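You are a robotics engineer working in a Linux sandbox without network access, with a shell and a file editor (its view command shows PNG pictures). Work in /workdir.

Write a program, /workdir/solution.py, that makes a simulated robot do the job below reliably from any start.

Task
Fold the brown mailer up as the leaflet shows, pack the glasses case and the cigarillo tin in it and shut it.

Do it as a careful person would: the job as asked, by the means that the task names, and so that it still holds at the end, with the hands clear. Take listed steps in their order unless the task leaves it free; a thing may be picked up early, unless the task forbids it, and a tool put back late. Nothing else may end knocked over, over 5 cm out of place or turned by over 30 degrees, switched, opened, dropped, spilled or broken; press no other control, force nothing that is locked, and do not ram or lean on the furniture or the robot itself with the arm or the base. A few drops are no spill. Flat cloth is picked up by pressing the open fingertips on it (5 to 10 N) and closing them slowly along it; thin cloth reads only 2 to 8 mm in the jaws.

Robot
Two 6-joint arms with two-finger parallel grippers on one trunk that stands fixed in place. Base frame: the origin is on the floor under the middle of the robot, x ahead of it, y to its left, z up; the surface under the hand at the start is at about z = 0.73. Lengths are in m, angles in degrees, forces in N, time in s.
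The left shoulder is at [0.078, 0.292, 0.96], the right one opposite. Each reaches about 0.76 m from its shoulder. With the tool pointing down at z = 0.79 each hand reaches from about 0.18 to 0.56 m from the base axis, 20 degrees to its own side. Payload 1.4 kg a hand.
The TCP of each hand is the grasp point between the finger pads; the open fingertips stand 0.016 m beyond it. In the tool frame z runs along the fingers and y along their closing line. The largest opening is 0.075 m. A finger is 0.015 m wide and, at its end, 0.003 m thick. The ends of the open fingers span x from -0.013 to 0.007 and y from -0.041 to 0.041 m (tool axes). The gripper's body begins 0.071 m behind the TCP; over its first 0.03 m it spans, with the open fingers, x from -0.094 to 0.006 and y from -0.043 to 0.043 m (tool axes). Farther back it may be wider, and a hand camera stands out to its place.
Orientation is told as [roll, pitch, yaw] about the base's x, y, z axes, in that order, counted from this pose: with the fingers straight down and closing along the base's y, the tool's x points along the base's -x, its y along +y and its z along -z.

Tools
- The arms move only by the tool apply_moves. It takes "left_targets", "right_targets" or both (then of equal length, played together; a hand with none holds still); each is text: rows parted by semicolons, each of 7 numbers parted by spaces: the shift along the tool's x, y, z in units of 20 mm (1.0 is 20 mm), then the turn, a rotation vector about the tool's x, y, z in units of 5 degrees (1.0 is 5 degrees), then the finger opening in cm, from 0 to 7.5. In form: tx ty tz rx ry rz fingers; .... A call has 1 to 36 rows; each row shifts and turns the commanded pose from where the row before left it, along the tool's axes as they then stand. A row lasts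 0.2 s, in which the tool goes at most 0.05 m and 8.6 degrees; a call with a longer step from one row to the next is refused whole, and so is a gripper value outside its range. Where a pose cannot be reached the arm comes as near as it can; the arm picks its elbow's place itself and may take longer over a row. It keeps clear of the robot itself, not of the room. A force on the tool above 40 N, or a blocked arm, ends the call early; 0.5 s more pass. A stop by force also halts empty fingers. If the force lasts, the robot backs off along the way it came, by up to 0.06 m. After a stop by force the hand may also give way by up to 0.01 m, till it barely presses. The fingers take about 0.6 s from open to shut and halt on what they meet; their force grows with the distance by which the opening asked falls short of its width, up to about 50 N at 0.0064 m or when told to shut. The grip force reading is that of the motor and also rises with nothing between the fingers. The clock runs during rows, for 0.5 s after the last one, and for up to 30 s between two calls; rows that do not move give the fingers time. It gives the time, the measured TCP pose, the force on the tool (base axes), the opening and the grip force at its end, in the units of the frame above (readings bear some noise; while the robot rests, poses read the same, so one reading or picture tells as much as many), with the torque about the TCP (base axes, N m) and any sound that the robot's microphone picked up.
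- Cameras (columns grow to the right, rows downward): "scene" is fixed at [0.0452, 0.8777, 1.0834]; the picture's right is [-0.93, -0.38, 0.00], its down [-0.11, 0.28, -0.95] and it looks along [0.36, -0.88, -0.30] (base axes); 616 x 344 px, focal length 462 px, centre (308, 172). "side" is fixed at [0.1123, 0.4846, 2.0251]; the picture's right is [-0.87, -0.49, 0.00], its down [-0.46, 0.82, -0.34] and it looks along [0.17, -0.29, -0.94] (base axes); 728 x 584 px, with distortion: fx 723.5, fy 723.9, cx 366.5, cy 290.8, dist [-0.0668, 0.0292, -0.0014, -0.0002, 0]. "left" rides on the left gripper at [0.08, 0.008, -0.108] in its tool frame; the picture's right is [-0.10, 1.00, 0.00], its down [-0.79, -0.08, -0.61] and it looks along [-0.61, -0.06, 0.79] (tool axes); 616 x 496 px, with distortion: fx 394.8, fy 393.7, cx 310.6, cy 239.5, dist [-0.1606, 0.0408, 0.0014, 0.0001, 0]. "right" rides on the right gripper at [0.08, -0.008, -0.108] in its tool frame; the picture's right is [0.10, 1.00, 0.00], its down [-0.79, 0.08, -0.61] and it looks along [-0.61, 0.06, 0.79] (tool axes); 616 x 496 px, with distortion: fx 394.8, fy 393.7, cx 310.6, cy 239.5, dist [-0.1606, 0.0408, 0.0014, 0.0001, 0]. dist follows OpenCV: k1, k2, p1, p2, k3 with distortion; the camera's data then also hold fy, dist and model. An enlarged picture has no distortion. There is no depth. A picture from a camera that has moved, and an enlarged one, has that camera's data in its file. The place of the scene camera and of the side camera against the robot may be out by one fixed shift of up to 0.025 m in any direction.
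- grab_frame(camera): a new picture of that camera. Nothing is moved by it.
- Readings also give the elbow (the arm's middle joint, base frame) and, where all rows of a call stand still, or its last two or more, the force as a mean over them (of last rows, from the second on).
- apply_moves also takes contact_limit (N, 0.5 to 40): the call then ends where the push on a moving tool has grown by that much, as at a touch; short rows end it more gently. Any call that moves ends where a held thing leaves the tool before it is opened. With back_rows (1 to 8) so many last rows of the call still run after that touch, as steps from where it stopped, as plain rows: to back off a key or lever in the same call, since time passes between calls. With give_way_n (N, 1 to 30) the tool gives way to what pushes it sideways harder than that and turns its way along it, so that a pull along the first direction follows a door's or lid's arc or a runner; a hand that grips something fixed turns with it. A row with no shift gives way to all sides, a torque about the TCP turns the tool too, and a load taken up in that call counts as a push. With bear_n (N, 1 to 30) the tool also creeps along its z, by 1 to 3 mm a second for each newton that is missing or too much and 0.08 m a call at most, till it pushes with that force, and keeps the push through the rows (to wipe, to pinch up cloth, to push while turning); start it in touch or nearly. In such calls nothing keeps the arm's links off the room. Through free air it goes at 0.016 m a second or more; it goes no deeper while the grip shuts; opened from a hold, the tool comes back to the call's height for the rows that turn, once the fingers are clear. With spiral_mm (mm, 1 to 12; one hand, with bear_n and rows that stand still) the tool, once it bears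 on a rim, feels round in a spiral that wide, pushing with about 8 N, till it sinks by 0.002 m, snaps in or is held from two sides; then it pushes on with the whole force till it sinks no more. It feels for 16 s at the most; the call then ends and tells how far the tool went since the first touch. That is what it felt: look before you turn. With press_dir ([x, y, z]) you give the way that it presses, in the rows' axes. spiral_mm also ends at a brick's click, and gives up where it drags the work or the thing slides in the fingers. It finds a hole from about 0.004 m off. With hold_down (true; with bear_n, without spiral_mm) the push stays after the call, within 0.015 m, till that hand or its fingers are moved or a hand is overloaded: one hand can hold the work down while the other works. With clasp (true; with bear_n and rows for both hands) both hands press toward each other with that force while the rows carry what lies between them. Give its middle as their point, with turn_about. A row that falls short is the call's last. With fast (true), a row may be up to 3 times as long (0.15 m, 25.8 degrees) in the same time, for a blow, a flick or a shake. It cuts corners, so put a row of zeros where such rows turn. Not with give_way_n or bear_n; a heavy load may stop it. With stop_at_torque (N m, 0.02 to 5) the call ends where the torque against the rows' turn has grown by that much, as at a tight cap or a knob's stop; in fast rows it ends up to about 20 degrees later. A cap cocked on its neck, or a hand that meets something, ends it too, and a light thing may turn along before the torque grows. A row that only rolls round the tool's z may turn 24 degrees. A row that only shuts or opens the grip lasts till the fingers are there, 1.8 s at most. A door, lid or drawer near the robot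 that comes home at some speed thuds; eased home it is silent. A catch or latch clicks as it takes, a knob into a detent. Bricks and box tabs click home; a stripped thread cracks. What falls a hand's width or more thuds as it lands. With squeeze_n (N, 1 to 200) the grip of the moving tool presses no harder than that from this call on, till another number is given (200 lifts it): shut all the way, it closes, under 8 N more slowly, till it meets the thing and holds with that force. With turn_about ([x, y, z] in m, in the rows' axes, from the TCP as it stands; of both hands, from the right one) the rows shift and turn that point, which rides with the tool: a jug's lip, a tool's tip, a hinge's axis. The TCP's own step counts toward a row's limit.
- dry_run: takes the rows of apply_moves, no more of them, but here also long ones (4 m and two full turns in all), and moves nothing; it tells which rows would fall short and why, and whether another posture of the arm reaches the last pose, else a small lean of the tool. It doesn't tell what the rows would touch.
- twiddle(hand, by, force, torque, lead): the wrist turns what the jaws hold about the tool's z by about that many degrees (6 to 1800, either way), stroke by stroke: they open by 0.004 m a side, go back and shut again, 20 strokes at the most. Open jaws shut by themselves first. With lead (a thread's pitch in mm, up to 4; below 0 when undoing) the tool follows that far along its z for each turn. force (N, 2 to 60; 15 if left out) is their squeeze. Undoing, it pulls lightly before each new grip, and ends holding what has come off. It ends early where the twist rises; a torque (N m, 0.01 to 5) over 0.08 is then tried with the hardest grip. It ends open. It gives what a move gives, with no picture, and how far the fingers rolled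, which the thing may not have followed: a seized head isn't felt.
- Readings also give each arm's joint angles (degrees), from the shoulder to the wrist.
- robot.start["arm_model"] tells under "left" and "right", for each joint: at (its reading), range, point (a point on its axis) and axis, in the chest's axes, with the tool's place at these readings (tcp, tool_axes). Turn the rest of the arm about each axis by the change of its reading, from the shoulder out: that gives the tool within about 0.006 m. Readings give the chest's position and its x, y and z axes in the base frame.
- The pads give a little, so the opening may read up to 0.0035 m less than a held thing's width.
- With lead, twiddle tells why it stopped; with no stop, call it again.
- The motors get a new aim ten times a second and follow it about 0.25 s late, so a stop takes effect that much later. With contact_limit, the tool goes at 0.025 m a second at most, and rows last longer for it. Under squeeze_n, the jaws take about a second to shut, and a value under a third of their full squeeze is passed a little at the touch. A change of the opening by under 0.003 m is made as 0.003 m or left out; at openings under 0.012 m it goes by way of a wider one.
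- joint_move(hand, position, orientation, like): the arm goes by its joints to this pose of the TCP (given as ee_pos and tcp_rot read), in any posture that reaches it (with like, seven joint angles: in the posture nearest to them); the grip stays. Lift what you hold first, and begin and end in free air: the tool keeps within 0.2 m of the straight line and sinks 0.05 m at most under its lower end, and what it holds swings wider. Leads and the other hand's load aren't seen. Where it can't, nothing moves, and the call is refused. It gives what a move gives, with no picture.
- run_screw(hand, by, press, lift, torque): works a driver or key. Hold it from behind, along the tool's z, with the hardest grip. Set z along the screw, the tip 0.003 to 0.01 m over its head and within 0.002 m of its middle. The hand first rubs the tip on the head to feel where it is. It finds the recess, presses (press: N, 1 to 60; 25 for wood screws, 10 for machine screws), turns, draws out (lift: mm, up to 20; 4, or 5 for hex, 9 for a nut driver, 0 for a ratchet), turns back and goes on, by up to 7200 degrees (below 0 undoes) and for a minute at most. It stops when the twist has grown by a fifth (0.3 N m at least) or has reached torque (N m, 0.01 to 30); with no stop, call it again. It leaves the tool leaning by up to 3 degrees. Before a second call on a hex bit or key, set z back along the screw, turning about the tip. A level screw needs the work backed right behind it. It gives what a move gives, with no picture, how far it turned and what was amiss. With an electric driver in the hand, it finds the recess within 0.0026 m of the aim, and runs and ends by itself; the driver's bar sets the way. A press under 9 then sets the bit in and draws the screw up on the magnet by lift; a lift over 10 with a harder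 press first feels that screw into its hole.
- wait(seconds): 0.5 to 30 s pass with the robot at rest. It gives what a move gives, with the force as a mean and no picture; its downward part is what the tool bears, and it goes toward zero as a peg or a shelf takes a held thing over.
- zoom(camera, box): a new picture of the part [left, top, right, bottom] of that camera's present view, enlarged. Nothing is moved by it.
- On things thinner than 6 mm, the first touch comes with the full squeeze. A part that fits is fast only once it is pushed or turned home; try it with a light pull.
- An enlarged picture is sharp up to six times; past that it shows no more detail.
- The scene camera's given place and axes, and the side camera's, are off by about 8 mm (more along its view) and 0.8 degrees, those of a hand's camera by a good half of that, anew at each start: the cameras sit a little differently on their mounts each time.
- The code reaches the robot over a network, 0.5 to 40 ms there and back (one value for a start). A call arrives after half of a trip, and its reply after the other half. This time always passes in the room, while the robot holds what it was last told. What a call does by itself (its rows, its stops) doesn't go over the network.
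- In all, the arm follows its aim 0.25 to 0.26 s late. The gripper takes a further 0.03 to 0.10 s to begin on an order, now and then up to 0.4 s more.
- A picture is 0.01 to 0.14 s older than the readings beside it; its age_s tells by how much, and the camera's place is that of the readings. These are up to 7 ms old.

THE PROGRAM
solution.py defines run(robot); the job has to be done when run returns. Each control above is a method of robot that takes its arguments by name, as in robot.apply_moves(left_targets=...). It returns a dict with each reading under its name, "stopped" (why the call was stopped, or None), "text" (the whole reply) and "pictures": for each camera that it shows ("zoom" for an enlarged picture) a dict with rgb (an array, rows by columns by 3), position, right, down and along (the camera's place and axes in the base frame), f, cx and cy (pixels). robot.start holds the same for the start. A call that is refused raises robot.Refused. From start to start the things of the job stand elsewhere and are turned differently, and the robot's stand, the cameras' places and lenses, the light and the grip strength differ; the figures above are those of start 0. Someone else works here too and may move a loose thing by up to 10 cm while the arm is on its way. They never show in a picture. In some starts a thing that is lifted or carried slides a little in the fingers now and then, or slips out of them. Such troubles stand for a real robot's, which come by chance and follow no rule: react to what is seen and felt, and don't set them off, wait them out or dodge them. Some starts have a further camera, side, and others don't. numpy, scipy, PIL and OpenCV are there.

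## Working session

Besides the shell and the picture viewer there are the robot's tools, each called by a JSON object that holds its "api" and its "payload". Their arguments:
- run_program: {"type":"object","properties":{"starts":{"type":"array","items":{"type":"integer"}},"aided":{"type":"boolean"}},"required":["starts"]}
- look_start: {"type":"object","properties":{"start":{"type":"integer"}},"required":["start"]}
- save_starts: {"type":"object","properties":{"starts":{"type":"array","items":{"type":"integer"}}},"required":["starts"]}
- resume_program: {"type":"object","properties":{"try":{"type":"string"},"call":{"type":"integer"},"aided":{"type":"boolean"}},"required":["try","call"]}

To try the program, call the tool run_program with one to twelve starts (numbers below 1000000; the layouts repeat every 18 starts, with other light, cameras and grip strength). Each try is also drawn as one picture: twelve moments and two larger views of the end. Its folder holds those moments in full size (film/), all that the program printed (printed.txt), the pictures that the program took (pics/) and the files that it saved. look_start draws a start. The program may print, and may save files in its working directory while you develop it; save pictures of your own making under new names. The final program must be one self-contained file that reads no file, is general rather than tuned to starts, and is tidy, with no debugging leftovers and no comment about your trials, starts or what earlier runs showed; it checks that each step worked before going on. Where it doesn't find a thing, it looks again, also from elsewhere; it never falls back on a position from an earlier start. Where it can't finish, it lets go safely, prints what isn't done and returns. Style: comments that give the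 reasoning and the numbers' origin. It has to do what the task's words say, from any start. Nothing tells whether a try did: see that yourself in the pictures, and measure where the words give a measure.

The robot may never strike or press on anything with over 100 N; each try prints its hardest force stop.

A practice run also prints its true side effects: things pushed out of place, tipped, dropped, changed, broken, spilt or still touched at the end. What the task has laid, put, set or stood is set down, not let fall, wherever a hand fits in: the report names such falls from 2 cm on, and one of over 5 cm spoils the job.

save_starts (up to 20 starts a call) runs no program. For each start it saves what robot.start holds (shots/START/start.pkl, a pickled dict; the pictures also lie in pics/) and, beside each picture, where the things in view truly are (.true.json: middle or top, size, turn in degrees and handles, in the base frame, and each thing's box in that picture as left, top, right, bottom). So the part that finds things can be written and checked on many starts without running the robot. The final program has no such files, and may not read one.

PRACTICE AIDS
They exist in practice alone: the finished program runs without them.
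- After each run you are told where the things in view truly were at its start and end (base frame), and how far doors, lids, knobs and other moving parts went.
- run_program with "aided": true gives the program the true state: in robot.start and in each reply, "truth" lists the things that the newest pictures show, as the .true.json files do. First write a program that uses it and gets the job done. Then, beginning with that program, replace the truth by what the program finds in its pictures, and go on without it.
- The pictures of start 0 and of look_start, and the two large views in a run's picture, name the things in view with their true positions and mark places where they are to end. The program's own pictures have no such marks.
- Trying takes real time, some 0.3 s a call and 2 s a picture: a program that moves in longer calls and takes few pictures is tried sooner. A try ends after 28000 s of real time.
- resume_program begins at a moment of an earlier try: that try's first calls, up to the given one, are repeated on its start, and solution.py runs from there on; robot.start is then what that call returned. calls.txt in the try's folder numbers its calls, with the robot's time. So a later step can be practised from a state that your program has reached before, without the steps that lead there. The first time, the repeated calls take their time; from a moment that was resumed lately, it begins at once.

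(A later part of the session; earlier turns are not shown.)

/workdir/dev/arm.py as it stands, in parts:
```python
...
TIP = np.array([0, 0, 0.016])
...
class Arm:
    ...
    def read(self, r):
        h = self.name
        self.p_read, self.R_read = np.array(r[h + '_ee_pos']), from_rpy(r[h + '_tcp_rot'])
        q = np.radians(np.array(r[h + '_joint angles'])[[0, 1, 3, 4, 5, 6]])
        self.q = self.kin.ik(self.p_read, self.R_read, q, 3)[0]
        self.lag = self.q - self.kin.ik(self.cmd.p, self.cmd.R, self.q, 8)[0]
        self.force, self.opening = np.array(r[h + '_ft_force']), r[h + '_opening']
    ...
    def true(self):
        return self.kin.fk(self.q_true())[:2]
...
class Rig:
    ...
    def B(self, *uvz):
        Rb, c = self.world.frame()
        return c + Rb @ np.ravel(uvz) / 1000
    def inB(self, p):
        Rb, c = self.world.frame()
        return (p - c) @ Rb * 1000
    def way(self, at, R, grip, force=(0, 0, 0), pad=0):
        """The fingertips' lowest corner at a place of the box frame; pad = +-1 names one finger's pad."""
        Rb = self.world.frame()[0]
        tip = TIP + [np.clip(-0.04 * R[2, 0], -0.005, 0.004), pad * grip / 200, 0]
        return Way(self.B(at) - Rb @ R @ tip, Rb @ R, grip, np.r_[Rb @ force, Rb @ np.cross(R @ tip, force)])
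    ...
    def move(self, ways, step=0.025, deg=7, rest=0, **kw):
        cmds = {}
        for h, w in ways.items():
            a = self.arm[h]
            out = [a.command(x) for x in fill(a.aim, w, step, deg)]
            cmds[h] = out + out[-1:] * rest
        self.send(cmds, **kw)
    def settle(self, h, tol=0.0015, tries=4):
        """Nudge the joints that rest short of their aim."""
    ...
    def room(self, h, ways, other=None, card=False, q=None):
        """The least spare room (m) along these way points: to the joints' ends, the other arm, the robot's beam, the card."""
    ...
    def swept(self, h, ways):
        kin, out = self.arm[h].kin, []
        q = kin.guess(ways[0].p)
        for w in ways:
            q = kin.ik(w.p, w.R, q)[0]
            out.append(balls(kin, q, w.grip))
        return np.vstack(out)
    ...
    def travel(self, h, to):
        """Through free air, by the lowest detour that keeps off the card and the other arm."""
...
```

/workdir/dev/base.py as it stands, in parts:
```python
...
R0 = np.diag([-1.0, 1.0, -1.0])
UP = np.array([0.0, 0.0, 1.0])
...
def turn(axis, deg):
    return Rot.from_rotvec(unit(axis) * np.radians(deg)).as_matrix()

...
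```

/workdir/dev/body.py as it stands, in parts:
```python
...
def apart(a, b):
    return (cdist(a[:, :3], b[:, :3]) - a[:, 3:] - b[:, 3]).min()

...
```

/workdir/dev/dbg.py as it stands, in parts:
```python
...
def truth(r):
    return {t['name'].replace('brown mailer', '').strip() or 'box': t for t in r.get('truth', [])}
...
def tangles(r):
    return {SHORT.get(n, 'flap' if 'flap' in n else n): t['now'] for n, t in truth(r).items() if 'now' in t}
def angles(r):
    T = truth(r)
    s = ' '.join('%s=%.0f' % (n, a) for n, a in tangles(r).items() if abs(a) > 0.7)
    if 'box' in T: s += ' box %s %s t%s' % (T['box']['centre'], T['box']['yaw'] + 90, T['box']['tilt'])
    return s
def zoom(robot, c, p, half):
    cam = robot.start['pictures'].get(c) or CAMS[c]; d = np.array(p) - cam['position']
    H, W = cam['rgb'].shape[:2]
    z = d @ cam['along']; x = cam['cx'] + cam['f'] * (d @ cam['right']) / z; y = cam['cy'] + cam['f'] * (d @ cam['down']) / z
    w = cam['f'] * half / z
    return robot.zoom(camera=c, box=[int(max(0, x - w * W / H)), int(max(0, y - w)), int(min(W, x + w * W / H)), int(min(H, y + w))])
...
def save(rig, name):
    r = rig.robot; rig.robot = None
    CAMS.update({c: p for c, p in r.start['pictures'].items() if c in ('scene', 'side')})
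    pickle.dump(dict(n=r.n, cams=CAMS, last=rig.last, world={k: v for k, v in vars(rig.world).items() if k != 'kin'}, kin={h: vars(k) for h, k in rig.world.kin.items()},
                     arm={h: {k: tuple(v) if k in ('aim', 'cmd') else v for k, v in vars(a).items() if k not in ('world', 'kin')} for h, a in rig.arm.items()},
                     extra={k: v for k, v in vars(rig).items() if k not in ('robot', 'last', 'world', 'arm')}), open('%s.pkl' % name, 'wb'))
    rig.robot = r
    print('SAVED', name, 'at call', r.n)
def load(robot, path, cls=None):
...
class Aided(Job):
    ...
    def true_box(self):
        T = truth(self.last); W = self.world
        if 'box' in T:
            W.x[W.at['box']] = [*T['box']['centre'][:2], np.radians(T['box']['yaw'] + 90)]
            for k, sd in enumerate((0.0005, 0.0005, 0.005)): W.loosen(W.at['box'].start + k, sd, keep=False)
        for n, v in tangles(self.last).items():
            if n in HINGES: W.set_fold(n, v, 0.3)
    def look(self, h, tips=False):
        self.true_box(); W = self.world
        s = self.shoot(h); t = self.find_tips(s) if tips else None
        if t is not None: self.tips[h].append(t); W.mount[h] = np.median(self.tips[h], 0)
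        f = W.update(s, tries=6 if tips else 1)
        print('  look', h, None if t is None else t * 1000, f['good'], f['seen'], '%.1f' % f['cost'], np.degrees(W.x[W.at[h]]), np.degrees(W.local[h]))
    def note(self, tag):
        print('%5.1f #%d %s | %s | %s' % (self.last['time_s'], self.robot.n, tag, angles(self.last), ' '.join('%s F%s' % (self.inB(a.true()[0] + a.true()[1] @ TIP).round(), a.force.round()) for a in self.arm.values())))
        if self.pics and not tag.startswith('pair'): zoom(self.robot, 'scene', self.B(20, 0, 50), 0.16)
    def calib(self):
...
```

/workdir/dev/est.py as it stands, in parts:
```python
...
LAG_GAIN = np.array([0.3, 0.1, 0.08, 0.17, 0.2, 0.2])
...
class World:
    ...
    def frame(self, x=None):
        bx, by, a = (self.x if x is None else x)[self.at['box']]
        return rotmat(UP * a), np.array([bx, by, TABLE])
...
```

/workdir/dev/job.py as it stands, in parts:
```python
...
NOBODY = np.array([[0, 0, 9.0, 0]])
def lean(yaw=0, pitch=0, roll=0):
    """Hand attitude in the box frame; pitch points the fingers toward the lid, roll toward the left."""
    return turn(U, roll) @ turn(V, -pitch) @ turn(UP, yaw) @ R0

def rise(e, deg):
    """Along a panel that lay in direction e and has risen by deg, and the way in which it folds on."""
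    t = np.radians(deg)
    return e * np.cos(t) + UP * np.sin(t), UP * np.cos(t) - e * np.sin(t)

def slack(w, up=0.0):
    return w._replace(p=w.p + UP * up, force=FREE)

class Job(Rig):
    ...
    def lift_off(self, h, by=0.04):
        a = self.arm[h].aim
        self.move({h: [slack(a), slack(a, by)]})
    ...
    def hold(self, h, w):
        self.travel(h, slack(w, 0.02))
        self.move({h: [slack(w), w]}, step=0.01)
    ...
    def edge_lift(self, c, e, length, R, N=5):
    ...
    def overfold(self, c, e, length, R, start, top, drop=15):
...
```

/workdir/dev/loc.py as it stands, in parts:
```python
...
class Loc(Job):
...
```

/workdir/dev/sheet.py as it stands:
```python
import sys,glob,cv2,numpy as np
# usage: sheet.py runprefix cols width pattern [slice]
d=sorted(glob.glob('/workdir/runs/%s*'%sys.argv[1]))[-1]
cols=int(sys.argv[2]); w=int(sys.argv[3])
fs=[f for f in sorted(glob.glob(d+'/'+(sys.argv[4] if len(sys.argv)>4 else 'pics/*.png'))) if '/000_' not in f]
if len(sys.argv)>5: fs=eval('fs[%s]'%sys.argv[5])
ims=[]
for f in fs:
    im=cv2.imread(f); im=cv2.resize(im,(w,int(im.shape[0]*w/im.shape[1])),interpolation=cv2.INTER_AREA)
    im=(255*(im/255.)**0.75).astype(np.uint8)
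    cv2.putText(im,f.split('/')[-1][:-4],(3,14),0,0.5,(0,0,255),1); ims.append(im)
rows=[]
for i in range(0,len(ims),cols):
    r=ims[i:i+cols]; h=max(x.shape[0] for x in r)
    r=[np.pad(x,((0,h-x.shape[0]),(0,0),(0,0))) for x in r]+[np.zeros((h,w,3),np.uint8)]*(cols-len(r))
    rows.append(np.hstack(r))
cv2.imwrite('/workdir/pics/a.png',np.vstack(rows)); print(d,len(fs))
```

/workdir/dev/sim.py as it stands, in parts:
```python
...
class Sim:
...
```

{"api": "resume_program", "payload": {"try": "018_start2", "call": 15, "aided": true}}

```text
start 2: the program ran to its end; ended at 49 s after 27 calls; force stops 0; side effects: none; picture: runs/022_start2/film.png
truly, at the start (base frame, m): brown mailer middle [0.346, 0.14, 0.731], turned -106.0 degrees; glasses case middle [0.405, -0.208, 0.748], turned -117.0 degrees; brown mailer inside top [0.35, 0.138, 0.733], turned -106.0 degrees; cigarillo tin middle [0.483, -0.248, 0.747], turned -117.0 degrees; brown mailer left outer wall middle [0.383, 0.267, 0.731], turned to -0.0 degrees (shut 90.0, open 0.0); brown mailer front wall middle [0.257, 0.165, 0.731], turned to 0.0 degrees (shut 90.0, open 0.0); brown mailer left front ear middle [0.291, 0.281, 0.731], turned to -0.0 degrees (shut 90.0, open 0.0); brown mailer back wall middle [0.435, 0.114, 0.731], turned to -0.0 degrees (shut 90.0, open 0.0); brown mailer left wall top middle [0.393, 0.303, 0.731], turned to 0.0 degrees (shut 90.0, open 0.0); brown mailer left back ear middle [0.468, 0.231, 0.731], turned to 0.0 degrees (shut 90.0, open 0.0); brown mailer left inner wall middle [0.403, 0.338, 0.731], turned to 0.0 degrees (shut 90.0, open 0.0); brown mailer right outer wall middle [0.309, 0.012, 0.731], turned to -0.0 degrees (shut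 90.0, open 0.0); brown mailer right front ear middle [0.224, 0.048, 0.731], turned to -0.0 degrees (shut 90.0, open 0.0); brown mailer right back ear middle [0.4, -0.002, 0.731], turned to 0.0 degrees (shut 90.0, open 0.0); brown mailer lid middle [0.523, 0.088, 0.731], turned to -0.0 degrees (shut 90.0, open 0.0); brown mailer left lid wing middle [0.554, 0.196, 0.731], turned to 0.0 degrees (shut 90.0, open 0.0)
truly, at the end (base frame, m): brown mailer middle [0.345, 0.143, 0.732], turned -107.0 degrees; glasses case middle [0.405, -0.208, 0.748], turned -117.0 degrees; brown mailer inside top [0.349, 0.142, 0.733], turned -107.0 degrees; cigarillo tin middle [0.483, -0.248, 0.747], turned -117.0 degrees; brown mailer left front ear middle [0.292, 0.285, 0.732], turned to 0.0 degrees (shut 90.0, open 0.0); brown mailer left outer wall middle [0.383, 0.27, 0.732], turned to 0.0 degrees (shut 90.0, open 0.0); brown mailer front wall middle [0.256, 0.17, 0.732], turned to 0.0 degrees (shut 90.0, open 0.0); brown mailer left wall top middle [0.393, 0.306, 0.732], turned to -0.0 degrees (shut 90.0, open 0.0); brown mailer left inner wall middle [0.404, 0.341, 0.732], turned to -0.0 degrees (shut 90.0, open 0.0); brown mailer left back ear middle [0.467, 0.233, 0.732], turned to 0.0 degrees (shut 90.0, open 0.0); brown mailer back wall middle [0.434, 0.116, 0.732], turned to -0.0 degrees (shut 90.0, open 0.0); brown mailer right front ear middle [0.222, 0.053, 0.732], turned to 0.0 degrees (shut 90.0, open 0.0); brown mailer right outer wall middle [0.307, 0.016, 0.732], turned to 0.0 degrees (shut 90.0, open 0.0); brown mailer left lid wing middle [0.554, 0.198, 0.732], turned to 0.0 degrees (shut 90.0, open 0.0); brown mailer right back ear middle [0.398, 0.001, 0.732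], turned to 0.0 degrees (shut 90.0, open 0.0); brown mailer right wall top middle [0.296, -0.02, 0.732], turned to 0.0 degrees (shut 90.0, open 0.0)
truly, parts that move: brown mailer left outer wall turns from 90 (shut) to 0 (open) degrees: -0 at the start, -0 to -0 on the way, 0 at the end; brown mailer front wall turns from 90 (shut) to 0 (open) degrees: 0 at the start, 0 to 0 on the way, 0 at the end; brown mailer left front ear turns from 90 (shut) to 0 (open) degrees: -0 at the start, -0 to -0 on the way, 0 at the end; brown mailer back wall turns from 90 (shut) to 0 (open) degrees: -0 at the start, -0 to -0 on the way, -0 at the end; brown mailer left wall top turns from 90 (shut) to 0 (open) degrees: 0 at the start, 0 to 0 on the way, -0 at the end; brown mailer left back ear turns from 90 (shut) to 0 (open) degrees: 0 at the start, 0 to 0 on the way, 0 at the end; brown mailer left inner wall turns from 90 (shut) to 0 (open) degrees: 0 at the start, 0 to 0 on the way, -0 at the end; brown mailer right outer wall turns from 90 (shut) to 0 (open) degrees: -0 at the start, -0 to -0 on the way, 0 at the end
  look left None 63 86 0.2 [ 0.6  1.1 -1.5  1.4  2.   1.  -0.1  0.1  1.   1. ] [ 0.   0.   0.   0.  -0.1 -0. ]
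 34.0 #22 near |  box [0.346, 0.14, 0.731] -16.0 t0 | [-93.  81.  11.] F[ 1. -1. -2.] [  89. -486.  235.] F[-1.  0. -2.]
 36.2 #24 land |  box [0.346, 0.139, 0.732] -16.0 t0 | [-96.  79.   3.] F[-2.  2. 17.] [  89. -486.  235.] F[-2. -0. -2.]
   pads [-133.9   78.6    1.3] [-59.   79.2   4.1] [-0.6 -3.3 -1.5 -1.6 -3.4 -0.4] 0.0749 0.1
 37.5 #26 pinch |  box [0.345, 0.14, 0.732] -16.0 t0 | [-93.  78.   3.] F[-1.  2. 14.] [  89. -486.  235.] F[-1.  0. -1.]
   pads [-125.1   78.     2.3] [-60.7  78.5   3.8] [-0.6 -2.7 -0.9 -2.  -3.9 -0.4] 0.0644 8.3
 39.4 #28 roll 1 |  box [0.343, 0.142, 0.732] -16.0 t0 | [-85.  80.   5.] F[ 0. -1.  8.] [  90. -487.  235.] F[-1.  1. -1.]
   pads [-105.6   80.     7.4] [-64.6  80.1   3. ] [-0.6 -2.2 -0.8 -1.4 -4.4 -1.2] 0.0413 0.6
 41.5 #30 roll 4 |  box [0.34, 0.144, 0.732] -16.0 t0 | [-78.  83.   4.] F[ 0. -1.  6.] [  90. -487.  235.] F[-2.  1.  0.]
   pads [-83.6  82.9   5.1] [-73.   83.1   2.5] [-0.3 -1.8 -0.4 -0.6 -2.8 -0.5] 0.0109 0.5
 42.6 #32 roll 7 |  box [0.339, 0.145, 0.732] -15.0 t0 | [-80.  85.   1.] F[-2.  0.  3.] [  89. -487.  236.] F[-2.  1. -1.]
   pads [-79.6  85.4   1.3] [-79.6  85.4   1.3] [-0.3 -1.6  0.8  0.6 -1.7 -1.1] 0.0 7.2
 43.7 #34 roll 10 |  box [0.34, 0.145, 0.732] -16.0 t0 | [-80.  86.   2.] F[-3.  0.  3.] [  89. -487.  236.] F[-2.  1. -1.]
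   pads [-79.9  85.6   1.6] [-79.9  85.6   1.6] [-0.3 -1.3  1.1  3.1 -1.2 -1.5] 0.0 6.8
 44.9 #36 roll 13 |  box [0.342, 0.144, 0.732] -16.0 t0 | [-76.  86.   1.] F[-4.  1.  5.] [  89. -487.  236.] F[-1.  1.  0.]
   pads [-75.8  86.4   1.4] [-75.8  86.4   1.4] [-0.3 -1.9  2.   4.2 -0.6 -1.8] 0.0 7.1
 45.8 #38 roll 16 |  box [0.344, 0.143, 0.732] -16.0 t0 | [-73.  87.   1.] F[-4.  1.  5.] [  90. -487.  236.] F[-2.  0. -0.]
   pads [-73.1  86.8   1.4] [-73.1  86.8   1.4] [-0.4 -1.9  1.9  5.6 -0.5 -2.2] 0.0 6.2
 49.4 #41 off |  box [0.345, 0.143, 0.732] -17.0 t0 | [-79.  84.  55.] F[ 2.  0. -0.] [  90. -487.  236.] F[-2.  0.  0.]
SAVED up at call 42
```

```bash
cd /workdir; python3 dev/sheet.py 022 2 700 'pics/*zoom*.png' 0:4
```

```text
/workdir/runs/022_start2 4
```

View /workdir/pics/a.png

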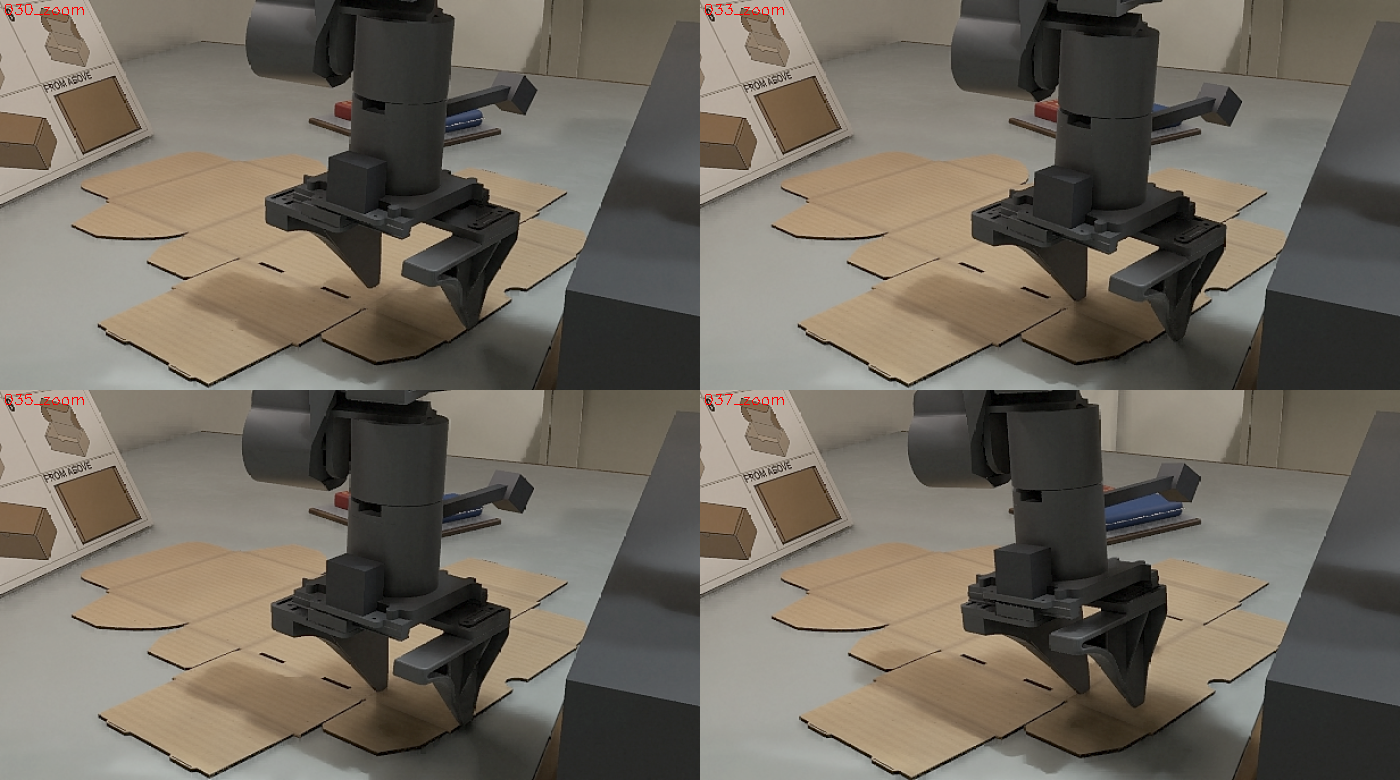

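```bash
cd /workdir; cat > /tmp/t.py <<'E'
exec(open('/workdir/dev/loc.py').read())
j=Loc(Sim(2)); h='left'
for v in (22,35):
  for yaw in (90,-90):
    c=np.array([-59,v,0]); e=-U; R=turn(np.cross(UP, e), 6) @ turn(UP, yaw) @ R0
    lift=j.edge_lift(c,e,68,R)[1]
    s1=j.swept(h,[lift[0],lift[-2]])
    for pl in ((30,10),(30,-10),(15,-20)):
        out=[]
        for L in [(-60, 10, 20), (-90, 5, 15), (-90,-10,30), (-90,0,25),(-90,0,35),(-90,0,45),(-110,0,35),(-110,-15,35),(0,0,35),(0,30,35)]:
            w=j.way((*pl,3),lean(-L[0],L[1],L[2]),0); b=j.swept('right',[w])
            out.append('%3.0f/%3.0f'%(j.room('right',[w],NOBODY)*1000,apart(s1,b)*1000))
        print(v,yaw,pl,' '.join(out))
E
python3 /tmp/t.py
```

```text
22 90 (30, 10)  69/ -7  33/-27  80/ 12  78/ -3 114/ -4 124/  6 119/-10  98/  4  91/  4  51/ 11
22 90 (30, -10)  88/  0  60/-16  96/ 13  95/ -2 124/  5 122/ 22 126/ -4 110/ 15  85/  8  45/ 12
22 90 (15, -20)  81/ -6  76/-22 109/  6 108/-10 129/  6 107/ 22 115/  0 111/ 11  68/  1  28/ -1
22 -90 (30, 10)  69/-48  33/-37  80/-14  78/-44 114/-29 124/ -9 119/-33  98/ -8  91/-19  51/-30
22 -90 (30, -10)  88/-49  60/-46  96/ -7  95/-39 124/-12 122/ -4 126/-27 110/ -4  85/ -5  45/-24
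22 -90 (15, -20)  81/-54  76/-60 109/-13 108/-42 129/-25 107/-17 115/-39 111/-18  68/  1  28/-36
35 90 (30, 10)  69/ -2  33/-18  80/ 12  78/ -2 114/  0 124/ 16 119/ -8  98/ 12  91/  6  51/ 11
35 90 (30, -10)  88/  9  60/ -8  96/ 19  95/  1 124/ 15 122/ 34 126/  7 110/ 23  85/ 14  45/ 16
35 90 (15, -20)  81/  6  76/-23 109/ 16 108/  0 129/ 17 107/ 33 115/ 13 111/ 22  68/ 10  28/  3
35 -90 (30, 10)  69/-50  33/-45  80/-10  78/-41 114/-16 124/ -4 119/-29  98/ -5  91/-11  51/-27
35 -90 (30, -10)  88/-42  60/-53  96/  0  95/-30 124/ -9 122/ -4 126/-24 110/ -5  85/  6  45/-20
35 -90 (15, -20)  81/-41  76/-62 109/ -3 108/-29 129/-19 107/-18 115/-29 111/-18  68/ 13  28/-26
```

```bash
cd /workdir; cat > dev/e16.py <<'E'
def run(robot):
    j = load(robot, '/workdir/runs/018_start2/calib.pkl'); h = 'left'
    w = j.way((30, -12, 3), lean(90, 0, 45), 0, (0, 0, -22))
    j.hold('right', w); j.note('press')
    c, e = np.array([-59, 28, 0]), -U
    R = turn(np.cross(UP, e), 6) @ turn(UP, 90) @ R0
    near = j.edge_lift(c, e, 68, R)[0]
    j.travel(h, near[0]); j.move({h: near[1:]}, step=0.012); j.look(h)
    near, lift, off = j.edge_lift(c, e, 68, R, 6)
    j.move({h: near[1:]}); j.settle(h); j.note('near'); save(j, 'near')
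    def show():
        a = j.arm[h]; p, Rt = a.true(); print('   pad', j.inB(p + Rt @ (TIP + [0, np.sign(R[:, 1] @ e) * 0.0375, 0])), np.degrees(a.lag))
    j.move({h: lift[:2]}, step=0.004); j.note('push'); show(); zoom(j.robot, 'scene', j.B(-127, 28, 8), 0.025)
    j.move({h: lift[2:-1]}, step=0.007); j.note('lifted'); show(); zoom(j.robot, 'scene', j.B(-100, 28, 40), 0.07)
    j.move({h: off}, step=0.01); j.look(h); j.note('let go'); save(j, 'up')
E
cd dev; ./mk.sh base.py vis.py body.py est.py arm.py job.py dbg.py e16.py
```

```text
(no output)
```

{"api": "resume_program", "payload": {"try": "018_start2", "call": 15, "aided": true}}

```text
start 2: the program ran to its end; ended at 47 s after 16 calls; force stops 0; side effects: parcel is still touched; picture: runs/023_start2/film.png
truly, at the start (base frame, m): brown mailer middle [0.346, 0.14, 0.731], turned -106.0 degrees; glasses case middle [0.405, -0.208, 0.748], turned -117.0 degrees; brown mailer inside top [0.35, 0.138, 0.733], turned -106.0 degrees; cigarillo tin middle [0.483, -0.248, 0.747], turned -117.0 degrees; brown mailer left outer wall middle [0.383, 0.267, 0.731], turned to -0.0 degrees (shut 90.0, open 0.0); brown mailer front wall middle [0.257, 0.165, 0.731], turned to 0.0 degrees (shut 90.0, open 0.0); brown mailer left front ear middle [0.291, 0.281, 0.731], turned to -0.0 degrees (shut 90.0, open 0.0); brown mailer back wall middle [0.435, 0.114, 0.731], turned to -0.0 degrees (shut 90.0, open 0.0); brown mailer left wall top middle [0.393, 0.303, 0.731], turned to 0.0 degrees (shut 90.0, open 0.0); brown mailer left back ear middle [0.468, 0.231, 0.731], turned to 0.0 degrees (shut 90.0, open 0.0); brown mailer left inner wall middle [0.403, 0.338, 0.731], turned to 0.0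 degrees (shut 90.0, open 0.0); brown mailer right outer wall middle [0.309, 0.012, 0.731], turned to -0.0 degrees (shut 90.0, open 0.0); brown mailer right front ear middle [0.224, 0.048, 0.731], turned to -0.0 degrees (shut 90.0, open 0.0); brown mailer right back ear middle [0.4, -0.002, 0.731], turned to 0.0 degrees (shut 90.0, open 0.0); brown mailer lid middle [0.523, 0.088, 0.731], turned to -0.0 degrees (shut 90.0, open 0.0); brown mailer left lid wing middle [0.554, 0.196, 0.731], turned to 0.0 degrees (shut 90.0, open 0.0)
truly, at the end (base frame, m): brown mailer middle [0.347, 0.14, 0.731], turned -106.0 degrees; glasses case middle [0.405, -0.208, 0.748], turned -117.0 degrees; brown mailer inside top [0.351, 0.139, 0.733], turned -106.0 degrees; cigarillo tin middle [0.483, -0.248, 0.747], turned -117.0 degrees; brown mailer front wall middle [0.258, 0.166, 0.732], turned to 0.1 degrees (shut 90.0, open 0.0); brown mailer back wall middle [0.437, 0.114, 0.732], turned to 0.0 degrees (shut 90.0, open 0.0); brown mailer left front ear middle [0.294, 0.282, 0.732], turned to 0.0 degrees (shut 90.0, open 0.0); brown mailer right outer wall middle [0.31, 0.013, 0.732], turned to 0.0 degrees (shut 90.0, open 0.0); brown mailer right back ear middle [0.401, -0.002, 0.732], turned to 0.0 degrees (shut 90.0, open 0.0); brown mailer right wall top middle [0.3, -0.023, 0.732], turned to -0.0 degrees (shut 90.0, open 0.0); brown mailer right front ear middle [0.225, 0.05, 0.732], turned to 0.0 degrees (shut 90.0, open 0.0); brown mailer left outer wall middle [0.385, 0.267, 0.732], turned to 0.0 degrees (shut 90.0, open 0.0); brown mailer lid middle [0.524, 0.088, 0.732], turned to -0.0 degrees (shut 90.0, open 0.0); brown mailer left back ear middle [0.47, 0.231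, 0.732], turned to 0.0 degrees (shut 90.0, open 0.0); brown mailer right lid wing middle [0.493, -0.02, 0.732], turned to 0.0 degrees (shut 90.0, open 0.0); brown mailer right inner wall middle [0.289, -0.058, 0.732], turned to -0.0 degrees (shut 90.0, open 0.0)
truly, parts that move: brown mailer left outer wall turns from 90 (shut) to 0 (open) degrees: -0 at the start, -0 to -0 on the way, 0 at the end; brown mailer front wall turns from 90 (shut) to 0 (open) degrees: 0 at the start, 0 to 0.1 on the way, 0.1 at the end; brown mailer left front ear turns from 90 (shut) to 0 (open) degrees: -0 at the start, -0 to -0 on the way, 0 at the end; brown mailer back wall turns from 90 (shut) to 0 (open) degrees: -0 at the start, -0 to -0 on the way, 0 at the end; brown mailer left wall top turns from 90 (shut) to 0 (open) degrees: 0 at the start, 0 to 0 on the way, 0 at the end; brown mailer left back ear turns from 90 (shut) to 0 (open) degrees: 0 at the start, 0 to 0 on the way, 0 at the end; brown mailer left inner wall turns from 90 (shut) to 0 (open) degrees: 0 at the start, 0 to 0 on the way, 0 at the end; brown mailer right outer wall turns from 90 (shut) to 0 (open) degrees: -0 at the start, -0 to -0 on the way, 0 at the end
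 33.7 #17 press |  box [0.346, 0.14, 0.731] -16.0 t0 | [-175.  329.  232.] F[-1. -2. -1.] [24. -5. 10.] F[-3. -5. 28.]
  look left None 81 94 0.2 [ 0.7  1.1 -1.5  1.4  2.1  1.  -0.   0.1  1.   1. ] [ 0.   0.   0.   0.   0.1 -0. ]
 41.0 #25 near |  box [0.346, 0.14, 0.731] -16.0 t0 | [-98.  29.  11.] F[0. 0. 1.] [24. -5. 10.] F[-2. -4. 28.]
SAVED near at call 25
 42.7 #26 push |  box [0.347, 0.14, 0.731] -16.0 t0 | [-93.  31.   4.] F[-6.  2.  4.] [25. -5. 10.] F[-1. -3. 28.]
   pad [-130.8   31.2    0.8] [ 0.5 -0.2  2.5  9.6 -0.7 -2. ]
 45.6 #28 lifted |  box [0.347, 0.14, 0.731] -16.0 t0 | [-30.  33.  65.] F[-1. -0. -2.] [25. -5. 10.] F[-3. -5. 30.]
   pad [-67.   31.8  56.6] [ 0.1  0.5  0.8 -1.  -0.6  0.2]
  look left None 94 106 0.6 [ 0.6  1.1 -1.5  1.4  2.2  1.1 -0.1  0.1  1.   1. ] [-0.   0.   0.  -0.   0.1  0.1]
 47.4 #31 let go |  box [0.347, 0.14, 0.731] -16.0 t0 | [-104.   31.   48.] F[ 2.  0. -1.] [24. -5. 10.] F[-1. -4. 28.]
SAVED up at call 31
```

```bash
cd /workdir; python3 dev/sheet.py 023 2 700 'pics/*zoom*.png' 0:4
```

```text
/workdir/runs/023_start2 2
```

View /workdir/pics/a.png

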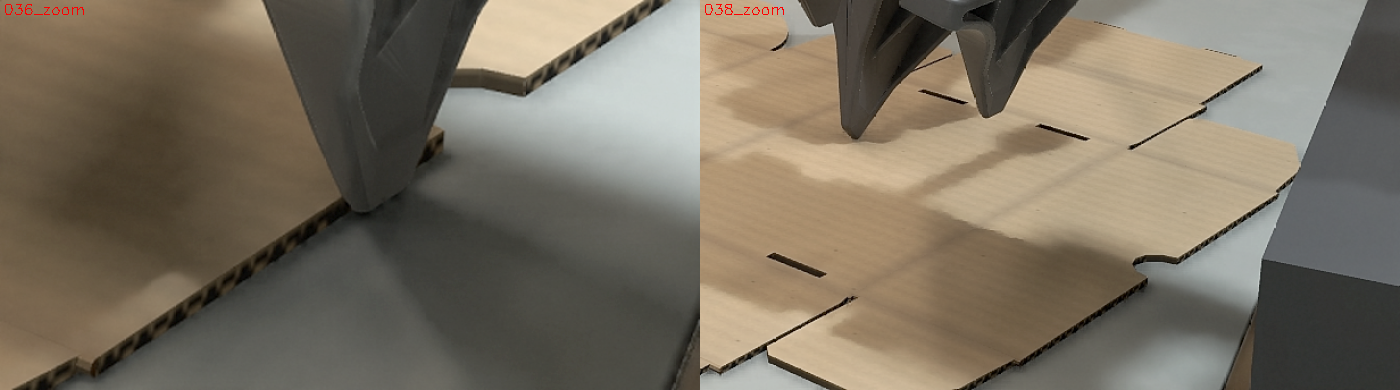

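```bash
cd /workdir; cat > dev/e17.py <<'E'
def run(robot):
    j = load(robot, '/workdir/runs/023_start2/near.pkl'); h = 'left'
    c, e = np.array([-59, 28, 0]), -U
    def show(tag, R):
        a = j.arm[h]; p, Rt = a.true(); T = truth(j.last)
        print(tag, 'front', tangles(j.last).get('front'), T['box']['centre'], 'pad', j.inB(p + Rt @ (TIP + [0, np.sign(R[:, 1] @ e) * 0.0375, 0])), 'lag', np.degrees(a.lag), 'F', a.force)
    for tilt, N, zl in ((6, 6, 1.0), (3, 6, 0.5), (6, 9, 0.5), (6, 3.5, 0.5)):
        print('tilt', tilt, 'N', N, 'z', zl)
        R = turn(np.cross(UP, e), tilt) @ turn(UP, 90) @ R0; pad = np.sign(R[:, 1] @ e)
        at = lambda r, z, f=(0, 0, 0): j.way(c + e * r + UP * z, R, 7.5, f, pad)
        j.true_box()
        j.move({h: [at(76, 15), at(72, 8)]}, step=0.01); j.settle(h)
        j.move({h: [at(72, zl)]}, step=0.003); show(' land', R)
        j.move({h: [at(68, zl, -N * e)]}, step=0.003); show(' push', R)
        j.robot.zoom(camera='left', box=[60, 230, 310, 430] if pad < 0 else [310, 230, 560, 430]); zoom(j.robot, 'scene', j.B(-127, 28, 8), 0.025)
        for deg in (3, 6, 10, 16):
            r, t = rise(e, deg)
            j.move({h: [j.way(c + UP * zl + r * 68, R, 7.5, -r * N, pad)]}, step=0.006); show(' %d' % deg, R)
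            if deg == 6: zoom(j.robot, 'scene', j.B(-127, 28, 8), 0.025)
            if deg >= 10 and tangles(j.last).get('front', 0) < 1: break
        j.move({h: [at(78, 22)]}, step=0.01)
E
cd dev; ./mk.sh base.py vis.py body.py est.py arm.py job.py dbg.py e17.py
```

```text
(no output)
```

{"api": "resume_program", "payload": {"try": "023_start2", "call": 25, "aided": true}}

```text
start 2: the program crashed; ended at 63 s after 30 calls; force stops 1, the hardest at 40 N; side effects: parcel is still touched; picture: runs/024_start2/film.png
truly, at the start (base frame, m): brown mailer middle [0.346, 0.14, 0.731], turned -106.0 degrees; glasses case middle [0.405, -0.208, 0.748], turned -117.0 degrees; brown mailer inside top [0.35, 0.138, 0.733], turned -106.0 degrees; cigarillo tin middle [0.483, -0.248, 0.747], turned -117.0 degrees; brown mailer left outer wall middle [0.383, 0.267, 0.731], turned to -0.0 degrees (shut 90.0, open 0.0); brown mailer front wall middle [0.257, 0.165, 0.731], turned to 0.0 degrees (shut 90.0, open 0.0); brown mailer left front ear middle [0.291, 0.281, 0.731], turned to -0.0 degrees (shut 90.0, open 0.0); brown mailer back wall middle [0.435, 0.114, 0.731], turned to -0.0 degrees (shut 90.0, open 0.0); brown mailer left wall top middle [0.393, 0.303, 0.731], turned to 0.0 degrees (shut 90.0, open 0.0); brown mailer left back ear middle [0.468, 0.231, 0.731], turned to 0.0 degrees (shut 90.0, open 0.0); brown mailer left inner wall middle [0.403, 0.338, 0.731], turned to 0.0 degrees (shut 90.0, open 0.0); brown mailer right outer wall middle [0.309, 0.012, 0.731], turned to -0.0 degrees (shut 90.0, open 0.0); brown mailer right front ear middle [0.224, 0.048, 0.731], turned to -0.0 degrees (shut 90.0, open 0.0); brown mailer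 right back ear middle [0.4, -0.002, 0.731], turned to 0.0 degrees (shut 90.0, open 0.0); brown mailer lid middle [0.523, 0.088, 0.731], turned to -0.0 degrees (shut 90.0, open 0.0); brown mailer left lid wing middle [0.554, 0.196, 0.731], turned to 0.0 degrees (shut 90.0, open 0.0)
truly, at the end (base frame, m): brown mailer middle [0.349, 0.14, 0.731], turned -106.0 degrees; glasses case middle [0.405, -0.208, 0.748], turned -117.0 degrees; brown mailer inside top [0.353, 0.139, 0.733], turned -106.0 degrees; cigarillo tin middle [0.483, -0.248, 0.747], turned -117.0 degrees; brown mailer front wall middle [0.26, 0.166, 0.732], turned to 0.0 degrees (shut 90.0, open 0.0); brown mailer back wall middle [0.438, 0.113, 0.732], turned to 0.0 degrees (shut 90.0, open 0.0); brown mailer left front ear middle [0.296, 0.282, 0.732], turned to 0.0 degrees (shut 90.0, open 0.0); brown mailer right outer wall middle [0.312, 0.013, 0.732], turned to 0.0 degrees (shut 90.0, open 0.0); brown mailer right back ear middle [0.403, -0.003, 0.732], turned to 0.1 degrees (shut 90.0, open 0.0); brown mailer left outer wall middle [0.387, 0.267, 0.732], turned to 0.1 degrees (shut 90.0, open 0.0); brown mailer right wall top middle [0.301, -0.023, 0.732], turned to -0.0 degrees (shut 90.0, open 0.0); brown mailer right front ear middle [0.227, 0.049, 0.732], turned to 0.0 degrees (shut 90.0, open 0.0); brown mailer lid middle [0.526, 0.087, 0.732], turned to -0.0 degrees (shut 90.0, open 0.0); brown mailer left back ear middle [0.471, 0.23, 0.732], turned to 0.2 degrees (shut 90.0, open 0.0); brown mailer left wall top middle [0.397, 0.303, 0.732], turned to -0.0 degrees (shut 90.0, open 0.0); brown mailer right lid wing middle [0.494, -0.02, 0.732], turned to 0.0 degrees (shut 90.0, open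 0.0)
truly, parts that move: brown mailer left outer wall turns from 90 (shut) to 0 (open) degrees: -0 at the start, -0 to 0.1 on the way, 0.1 at the end; brown mailer front wall turns from 90 (shut) to 0 (open) degrees: 0 at the start, 0 to 10.7 on the way, 0 at the end; brown mailer left front ear turns from 90 (shut) to 0 (open) degrees: -0 at the start, -0 to -0 on the way, 0 at the end; brown mailer back wall turns from 90 (shut) to 0 (open) degrees: -0 at the start, -0 to -0 on the way, 0 at the end; brown mailer left wall top turns from 90 (shut) to 0 (open) degrees: 0 at the start, 0 to 0 on the way, -0 at the end; brown mailer left back ear turns from 90 (shut) to 0 (open) degrees: 0 at the start, 0 to 0.2 on the way, 0.2 at the end; brown mailer left inner wall turns from 90 (shut) to 0 (open) degrees: 0 at the start, 0 to 0 on the way, 0 at the end; brown mailer right outer wall turns from 90 (shut) to 0 (open) degrees: -0 at the start, -0 to -0 on the way, 0 at the end
tilt 6 N 6 z 1.0
 land front 0.0 [0.346, 0.14, 0.731] pad [-135.6   26.5    1.2] lag [-0.5 -0.9 -0.2  0.8  0.1 -0.5] F [0.2 0.4 5.1]
 push front -0.0 [0.347, 0.14, 0.731] pad [-131.2   26.2    1.1] lag [-0.1  0.3  3.1  8.5 -0.1 -1.9] F [-7.1  3.3  4. ]
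 3 front 0.6 [0.347, 0.14, 0.731] pad [-130.9   26.     2. ] lag [-0.   2.3  3.1  7.8 -0.2 -1.9] F [-5.6  3.6 -2.9]
 6 front 2.6 [0.347, 0.14, 0.731] pad [-130.7   26.     4. ] lag [-0.   2.5  3.4  7.1 -0.3 -1.8] F [-5.5  2.6 -3.3]
 10 front 6.7 [0.347, 0.14, 0.731] pad [-130.4   26.     9.3] lag [ 0.   2.2  3.2  7.4 -0.3 -1.8] F [-5.9  1.2 -4. ]
 16 front 0.1 [0.347, 0.14, 0.731] pad [-106.5   25.6   19.6] lag [ 0.   1.7  2.3  4.8 -0.3 -1.1] F [-0.8 -0.5 -1.7]
tilt 3 N 6 z 0.5
 land front 0.1 [0.347, 0.14, 0.731] pad [-129.5   28.6    0.5] lag [ 0.2 -0.6 -0.7  0.8 -0.4  0.3] F [-0.1  0.1  5.4]
 push front -0.0 [0.347, 0.14, 0.731] pad [-131.6   28.9    0.4] lag [ 0.4  0.2  3.   8.7 -0.6 -1.6] F [-7.8  2.2  4.1]
 3 front 0.0 [0.347, 0.14, 0.731] pad [-131.5   28.9    0.3] lag [ 0.4  2.5  3.   7.9 -0.7 -1.5] F [-7.2  1.9 -2. ]
 6 front 1.8 [0.347, 0.14, 0.731] pad [-131.1   28.7    2.6] lag [ 0.4  2.6  3.2  7.4 -0.8 -1.4] F [-7.2  0.6 -3.3]
 10 front 5.0 [0.347, 0.14, 0.731] pad [-130.5   29.     6.4] lag [ 0.4  2.5  3.5  6.9 -0.8 -1.4] F [-6.6  1.4 -3.3]
 16 front 10.7 [0.347, 0.14, 0.731] pad [-130.    28.8   13.6] lag [ 0.4  2.4  3.3  7.1 -1.  -1.3] F [-6.6  0.8 -4.1]
tilt 6 N 9 z 0.5
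 land front 0.0 [0.347, 0.14, 0.731] pad [-134.2   27.8    0.9] lag [-0.  -1.1 -0.1  0.7  0.4  0.1] F [-0.7  0.4  3.8]
Traceback (most recent call last):
  File "solution.py", line 786, in run
    j.move({h: [at(68, zl, -N * e)]}, step=0.003); show(' push', R)
    ~~~~~~^^^^^^^^^^^^^^^^^^^^^^^^^^^^^^^^^^^^^^^
  File "solution.py", line 483, in move
    self.send(cmds, **kw)
    ~~~~~~~~~^^^^^^^^^^^^
  File "solution.py", line 473, in send
    raise Stopped(self.last['stopped'] or [l for l in self.last['text'].split('\n') if 'out of reach' in l][0])
<run_path>.Stopped: stopped in row 4 (right hand): the force on the tool passed its limit at 40 N (the readings are from after the stop); the commanded pose is now the measured one
```

```bash
cd /workdir
cat > dev/e18.py <<'E'
def run(robot):
    j = load(robot, '/workdir/runs/023_start2/near.pkl'); h = 'left'; a = j.arm[h]
    j.lift_off(h); j.lift_off('right'); j.hold('right', j.way((0, -60, 3), lean(90, 0, 25), 0, (0, 0, -16)))
    def show(tag, R, e):
        p, Rt = a.true()
        print(tag, angles(j.last), 'pad', j.inB(p + Rt @ (TIP + [0, np.sign(R[:, 1] @ e) * a.opening / 2, 0])), 'lag', np.degrees(a.lag), 'F', a.force @ j.world.frame()[0], j.last[h + '_grasp_force'])
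    for names, c, L, top in ((['bearL'], np.array([88, 95, 0]), 54.3, 115), (['topL', 'innerL'], np.array([-8, 169, 0]), 69.3, 115)):
        e = V; R = turn(np.cross(UP, e), 6) @ R0
        near = j.edge_lift(c, e, L, R)[0]
        j.travel(h, near[0]); j.move({h: near[1:]}, step=0.012); j.look(h)
        near, lift, off = j.edge_lift(c, e, L, R, 6)
        j.move({h: near[1:]}); j.settle(h)
        j.move({h: lift[:3]}, step=0.004); show('push', R, e)
        for w in lift[3:-1]:
            j.move({h: [w]}, step=0.006); show('lift', R, e)
        j.move({h: off}, step=0.01); show('off', R, e)
        st = sum(tangles(j.last)[n] for n in names)
        if st < 6: continue
        ways = j.overfold(c, e, L, R, st, top)
        j.move({h: ways[:1]}, step=0.015); j.move({h: ways[1:10]}, step=0.008)
        for k in range(10, len(ways), 3):
            j.move({h: ways[k:k + 3]}, step=0.007); show('over', R, e)
        j.move({h: [slack(w) for w in ways[:12:-3]]}, step=0.015); show('back', R, e)
        j.move({h: [slack(w) for w in ways[13:17]]}, step=0.007); show('again', R, e)
        j.move({h: [slack(ways[12]), slack(ways[12], 0.04)]}, step=0.015); show('rest', R, e)
    save(j, 'hook')
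E
cd dev; ./mk.sh base.py vis.py body.py est.py arm.py job.py dbg.py e18.py
```

```text
(no output)
```

{"api": "resume_program", "payload": {"try": "023_start2", "call": 25, "aided": true}}

```text
start 2: the program ran to its end; ended at 105 s after 50 calls; force stops 0; side effects: parcel is still touched; picture: runs/025_start2/film.png
truly, at the start (base frame, m): brown mailer middle [0.346, 0.14, 0.731], turned -106.0 degrees; glasses case middle [0.405, -0.208, 0.748], turned -117.0 degrees; brown mailer inside top [0.35, 0.138, 0.733], turned -106.0 degrees; cigarillo tin middle [0.483, -0.248, 0.747], turned -117.0 degrees; brown mailer left outer wall middle [0.383, 0.267, 0.731], turned to -0.0 degrees (shut 90.0, open 0.0); brown mailer front wall middle [0.257, 0.165, 0.731], turned to 0.0 degrees (shut 90.0, open 0.0); brown mailer left front ear middle [0.291, 0.281, 0.731], turned to -0.0 degrees (shut 90.0, open 0.0); brown mailer back wall middle [0.435, 0.114, 0.731], turned to -0.0 degrees (shut 90.0, open 0.0); brown mailer left wall top middle [0.393, 0.303, 0.731], turned to 0.0 degrees (shut 90.0, open 0.0); brown mailer left back ear middle [0.468, 0.231, 0.731], turned to 0.0 degrees (shut 90.0, open 0.0); brown mailer left inner wall middle [0.403, 0.338, 0.731], turned to 0.0 degrees (shut 90.0, open 0.0); brown mailer right outer wall middle [0.309, 0.012, 0.731], turned to -0.0 degrees (shut 90.0, open 0.0); brown mailer right front ear middle [0.224, 0.048, 0.731], turned to -0.0 degrees (shut 90.0, open 0.0); brown mailer right back ear middle [0.4, -0.002, 0.731], turned to 0.0 degrees (shut 90.0, open 0.0); brown mailer lid middle [0.523, 0.088, 0.731], turned to -0.0 degrees (shut 90.0, open 0.0); brown mailer left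 lid wing middle [0.554, 0.196, 0.731], turned to 0.0 degrees (shut 90.0, open 0.0)
truly, at the end (base frame, m): brown mailer middle [0.347, 0.141, 0.731], turned -106.0 degrees; glasses case middle [0.405, -0.208, 0.748], turned -117.0 degrees; brown mailer inside top [0.35, 0.14, 0.733], turned -106.0 degrees; cigarillo tin middle [0.483, -0.248, 0.747], turned -117.0 degrees; brown mailer right outer wall middle [0.31, 0.013, 0.731], turned to 0.0 degrees (shut 90.0, open 0.0); brown mailer left inner wall middle [0.4, 0.327, 0.761], turned to 17.1 degrees (shut 90.0, open 0.0); brown mailer right wall top middle [0.299, -0.022, 0.732], turned to -0.0 degrees (shut 90.0, open 0.0); brown mailer left wall top middle [0.394, 0.303, 0.733], turned to 32.9 degrees (shut 90.0, open 0.0); brown mailer right front ear middle [0.225, 0.05, 0.732], turned to 0.0 degrees (shut 90.0, open 0.0); brown mailer right back ear middle [0.401, -0.001, 0.732], turned to 0.0 degrees (shut 90.0, open 0.0); brown mailer left outer wall middle [0.383, 0.268, 0.731], turned to -0.0 degrees (shut 90.0, open 0.0); brown mailer front wall middle [0.257, 0.166, 0.732], turned to 0.0 degrees (shut 90.0, open 0.0); brown mailer back wall middle [0.436, 0.115, 0.731], turned to 0.0 degrees (shut 90.0, open 0.0); brown mailer right inner wall middle [0.289, -0.058, 0.732], turned to -0.0 degrees (shut 90.0, open 0.0); brown mailer left front ear middle [0.292, 0.283, 0.732], turned to 0.0 degrees (shut 90.0, open 0.0); brown mailer left back ear middle [0.465, 0.221, 0.753], turned to 55.2 degrees (shut 90.0, open 0.0)
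truly, parts that move: brown mailer left outer wall turns from 90 (shut) to 0 (open) degrees: -0 at the start, -0 to 11 on the way, -0 at the end; brown mailer front wall turns from 90 (shut) to 0 (open) degrees: 0 at the start, 0 to 0 on the way, 0 at the end; brown mailer left front ear turns from 90 (shut) to 0 (open) degrees: -0 at the start, -0 to -0 on the way, 0 at the end; brown mailer back wall turns from 90 (shut) to 0 (open) degrees: -0 at the start, -0 to -0 on the way, 0 at the end; brown mailer left wall top turns from 90 (shut) to 0 (open) degrees: 0 at the start, 0 to 70.1 on the way, 32.9 at the end; brown mailer left back ear turns from 90 (shut) to 0 (open) degrees: 0 at the start, 0 to 111.2 on the way, 55.2 at the end; brown mailer left inner wall turns from 90 (shut) to 0 (open) degrees: 0 at the start, 0 to 36.7 on the way, 17.1 at the end; brown mailer right outer wall turns from 90 (shut) to 0 (open) degrees: -0 at the start, -0 to -0 on the way, 0 at the end
 73.4] lag [ 0.5  1.8  0.1 -0.5  0.5  0.8] F [-0.2 -0.3 -0.7] 0.0
  look left None 58 70 1.0 [ 0.6  1.1 -1.6  1.4  2.1  1.  -0.1  0.1  1.   1. ] [ 0.  -0.  -0.  -0.  -0.2 -0.1]
push bearL=55 box [0.347, 0.141, 0.731] -16.0 t0 pad [ -5.7 246.3  -0.4] lag [-2.2  0.7 -1.  -4.9  7.1 -2.6] F [ 2.2  8.3 -1.1] 0.3
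lift innerL=2 topL=2 outerL=2 bearL=55 box [0.347, 0.141, 0.731] -16.0 t0 pad [ -5.7 245.7  10. ] lag [-2.2  1.1 -0.3 -5.2  6.9 -2.6] F [ 0.4  6.5 -1.7] 0.1
lift innerL=8 topL=8 outerL=2 bearL=55 box [0.347, 0.141, 0.731] -16.0 t0 pad [ -6.2 242.3  23.3] lag [-2.1  0.9 -0.4 -4.   6.6 -2.5] F [ 0.4  7.8 -0.2] 0.5
lift innerL=15 topL=15 bearL=55 box [0.347, 0.141, 0.731] -16.0 t0 pad [ -6.2 236.   35. ] lag [-1.9  0.8 -0.7 -3.2  6.1 -2.2] F [-0.   7.8  0.9] 0.3
lift innerL=20 topL=20 bearL=55 box [0.347, 0.141, 0.731] -16.0 t0 pad [ -5.9 228.4  45.2] lag [-1.7  0.6 -1.4 -2.7  5.6 -1.9] F [2.1 6.1 0.9] 0.2
lift innerL=27 topL=21 bearL=55 box [0.347, 0.141, 0.731] -16.0 t0 pad [ -5.5 222.   51.7] lag [-1.8  0.5 -1.3 -3.   4.9 -2.2] F [2.3 6.4 2.3] 0.0
off innerL=8 topL=5 bearL=55 box [0.347, 0.141, 0.731] -16.0 t0 pad [-10.1 248.5  49.7] lag [ 0.2 -1.3  1.  -0.4 -0.3  0.8] F [-2.5 -0.9 -0.1] 0.1
over innerL=30 topL=25 outerL=6 bearL=55 box [0.347, 0.141, 0.731] -16.0 t0 pad [-10.  203.7  44. ] lag [-0.8  1.  -0.5 -1.7  2.8 -1.2] F [ 2.   3.9 -1.4] 0.1
over innerL=33 topL=28 outerL=11 bearL=55 box [0.347, 0.141, 0.731] -16.0 t0 pad [-10.4 189.1  53. ] lag [-0.8  0.7 -0.2 -1.4  1.9 -1.3] F [ 1.9  3.  -0.1] 0.0
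over innerL=37 topL=37 outerL=10 bearL=55 box [0.347, 0.141, 0.731] -16.0 t0 pad [-11.4 175.8  53.6] lag [-0.9  1.3 -0.6 -0.3  2.1 -1.4] F [ 2.8  2.6 -0.3] 0.1
over innerL=37 outerL=10 topL=53 bearL=55 box [0.347, 0.141, 0.731] -16.0 t0 pad [-11.1 164.2  53.8] lag [-0.8  1.  -0.5  0.4  2.6 -1.3] F [ 1.7  3.1 -0.4] 0.0
over innerL=37 outerL=9 topL=70 bearL=55 box [0.347, 0.141, 0.731] -16.0 t0 pad [-11.1 153.3  50.8] lag [-1.   0.7 -0.5  0.5  2.5 -1.1] F [1.4 2.6 0.6] 0.0
back innerL=22 topL=44 outerL=6 bearL=55 box [0.347, 0.141, 0.731] -16.0 t0 pad [ -9.2 190.4  51.5] lag [ 0.2 -0.5  0.5 -0.7  0.6  0.8] F [-3.  -0.7  0.1] 0.0
again innerL=24 topL=50 outerL=4 bearL=55 box [0.347, 0.141, 0.731] -16.0 t0 pad [-11.5 183.1  50. ] lag [-0.4  1.6 -0.5 -0.8  0.7 -1. ] F [ 3.   2.  -0.9] 0.0
rest innerL=17 topL=33 bearL=55 box [0.347, 0.141, 0.731] -16.0 t0 pad [ -9.5 204.4  84.5] lag [ 0.2  1.   1.3 -1.3  0.2  0.6] F [-1.1 -0.5 -2.7] 0.0
SAVED hook at call 75
```

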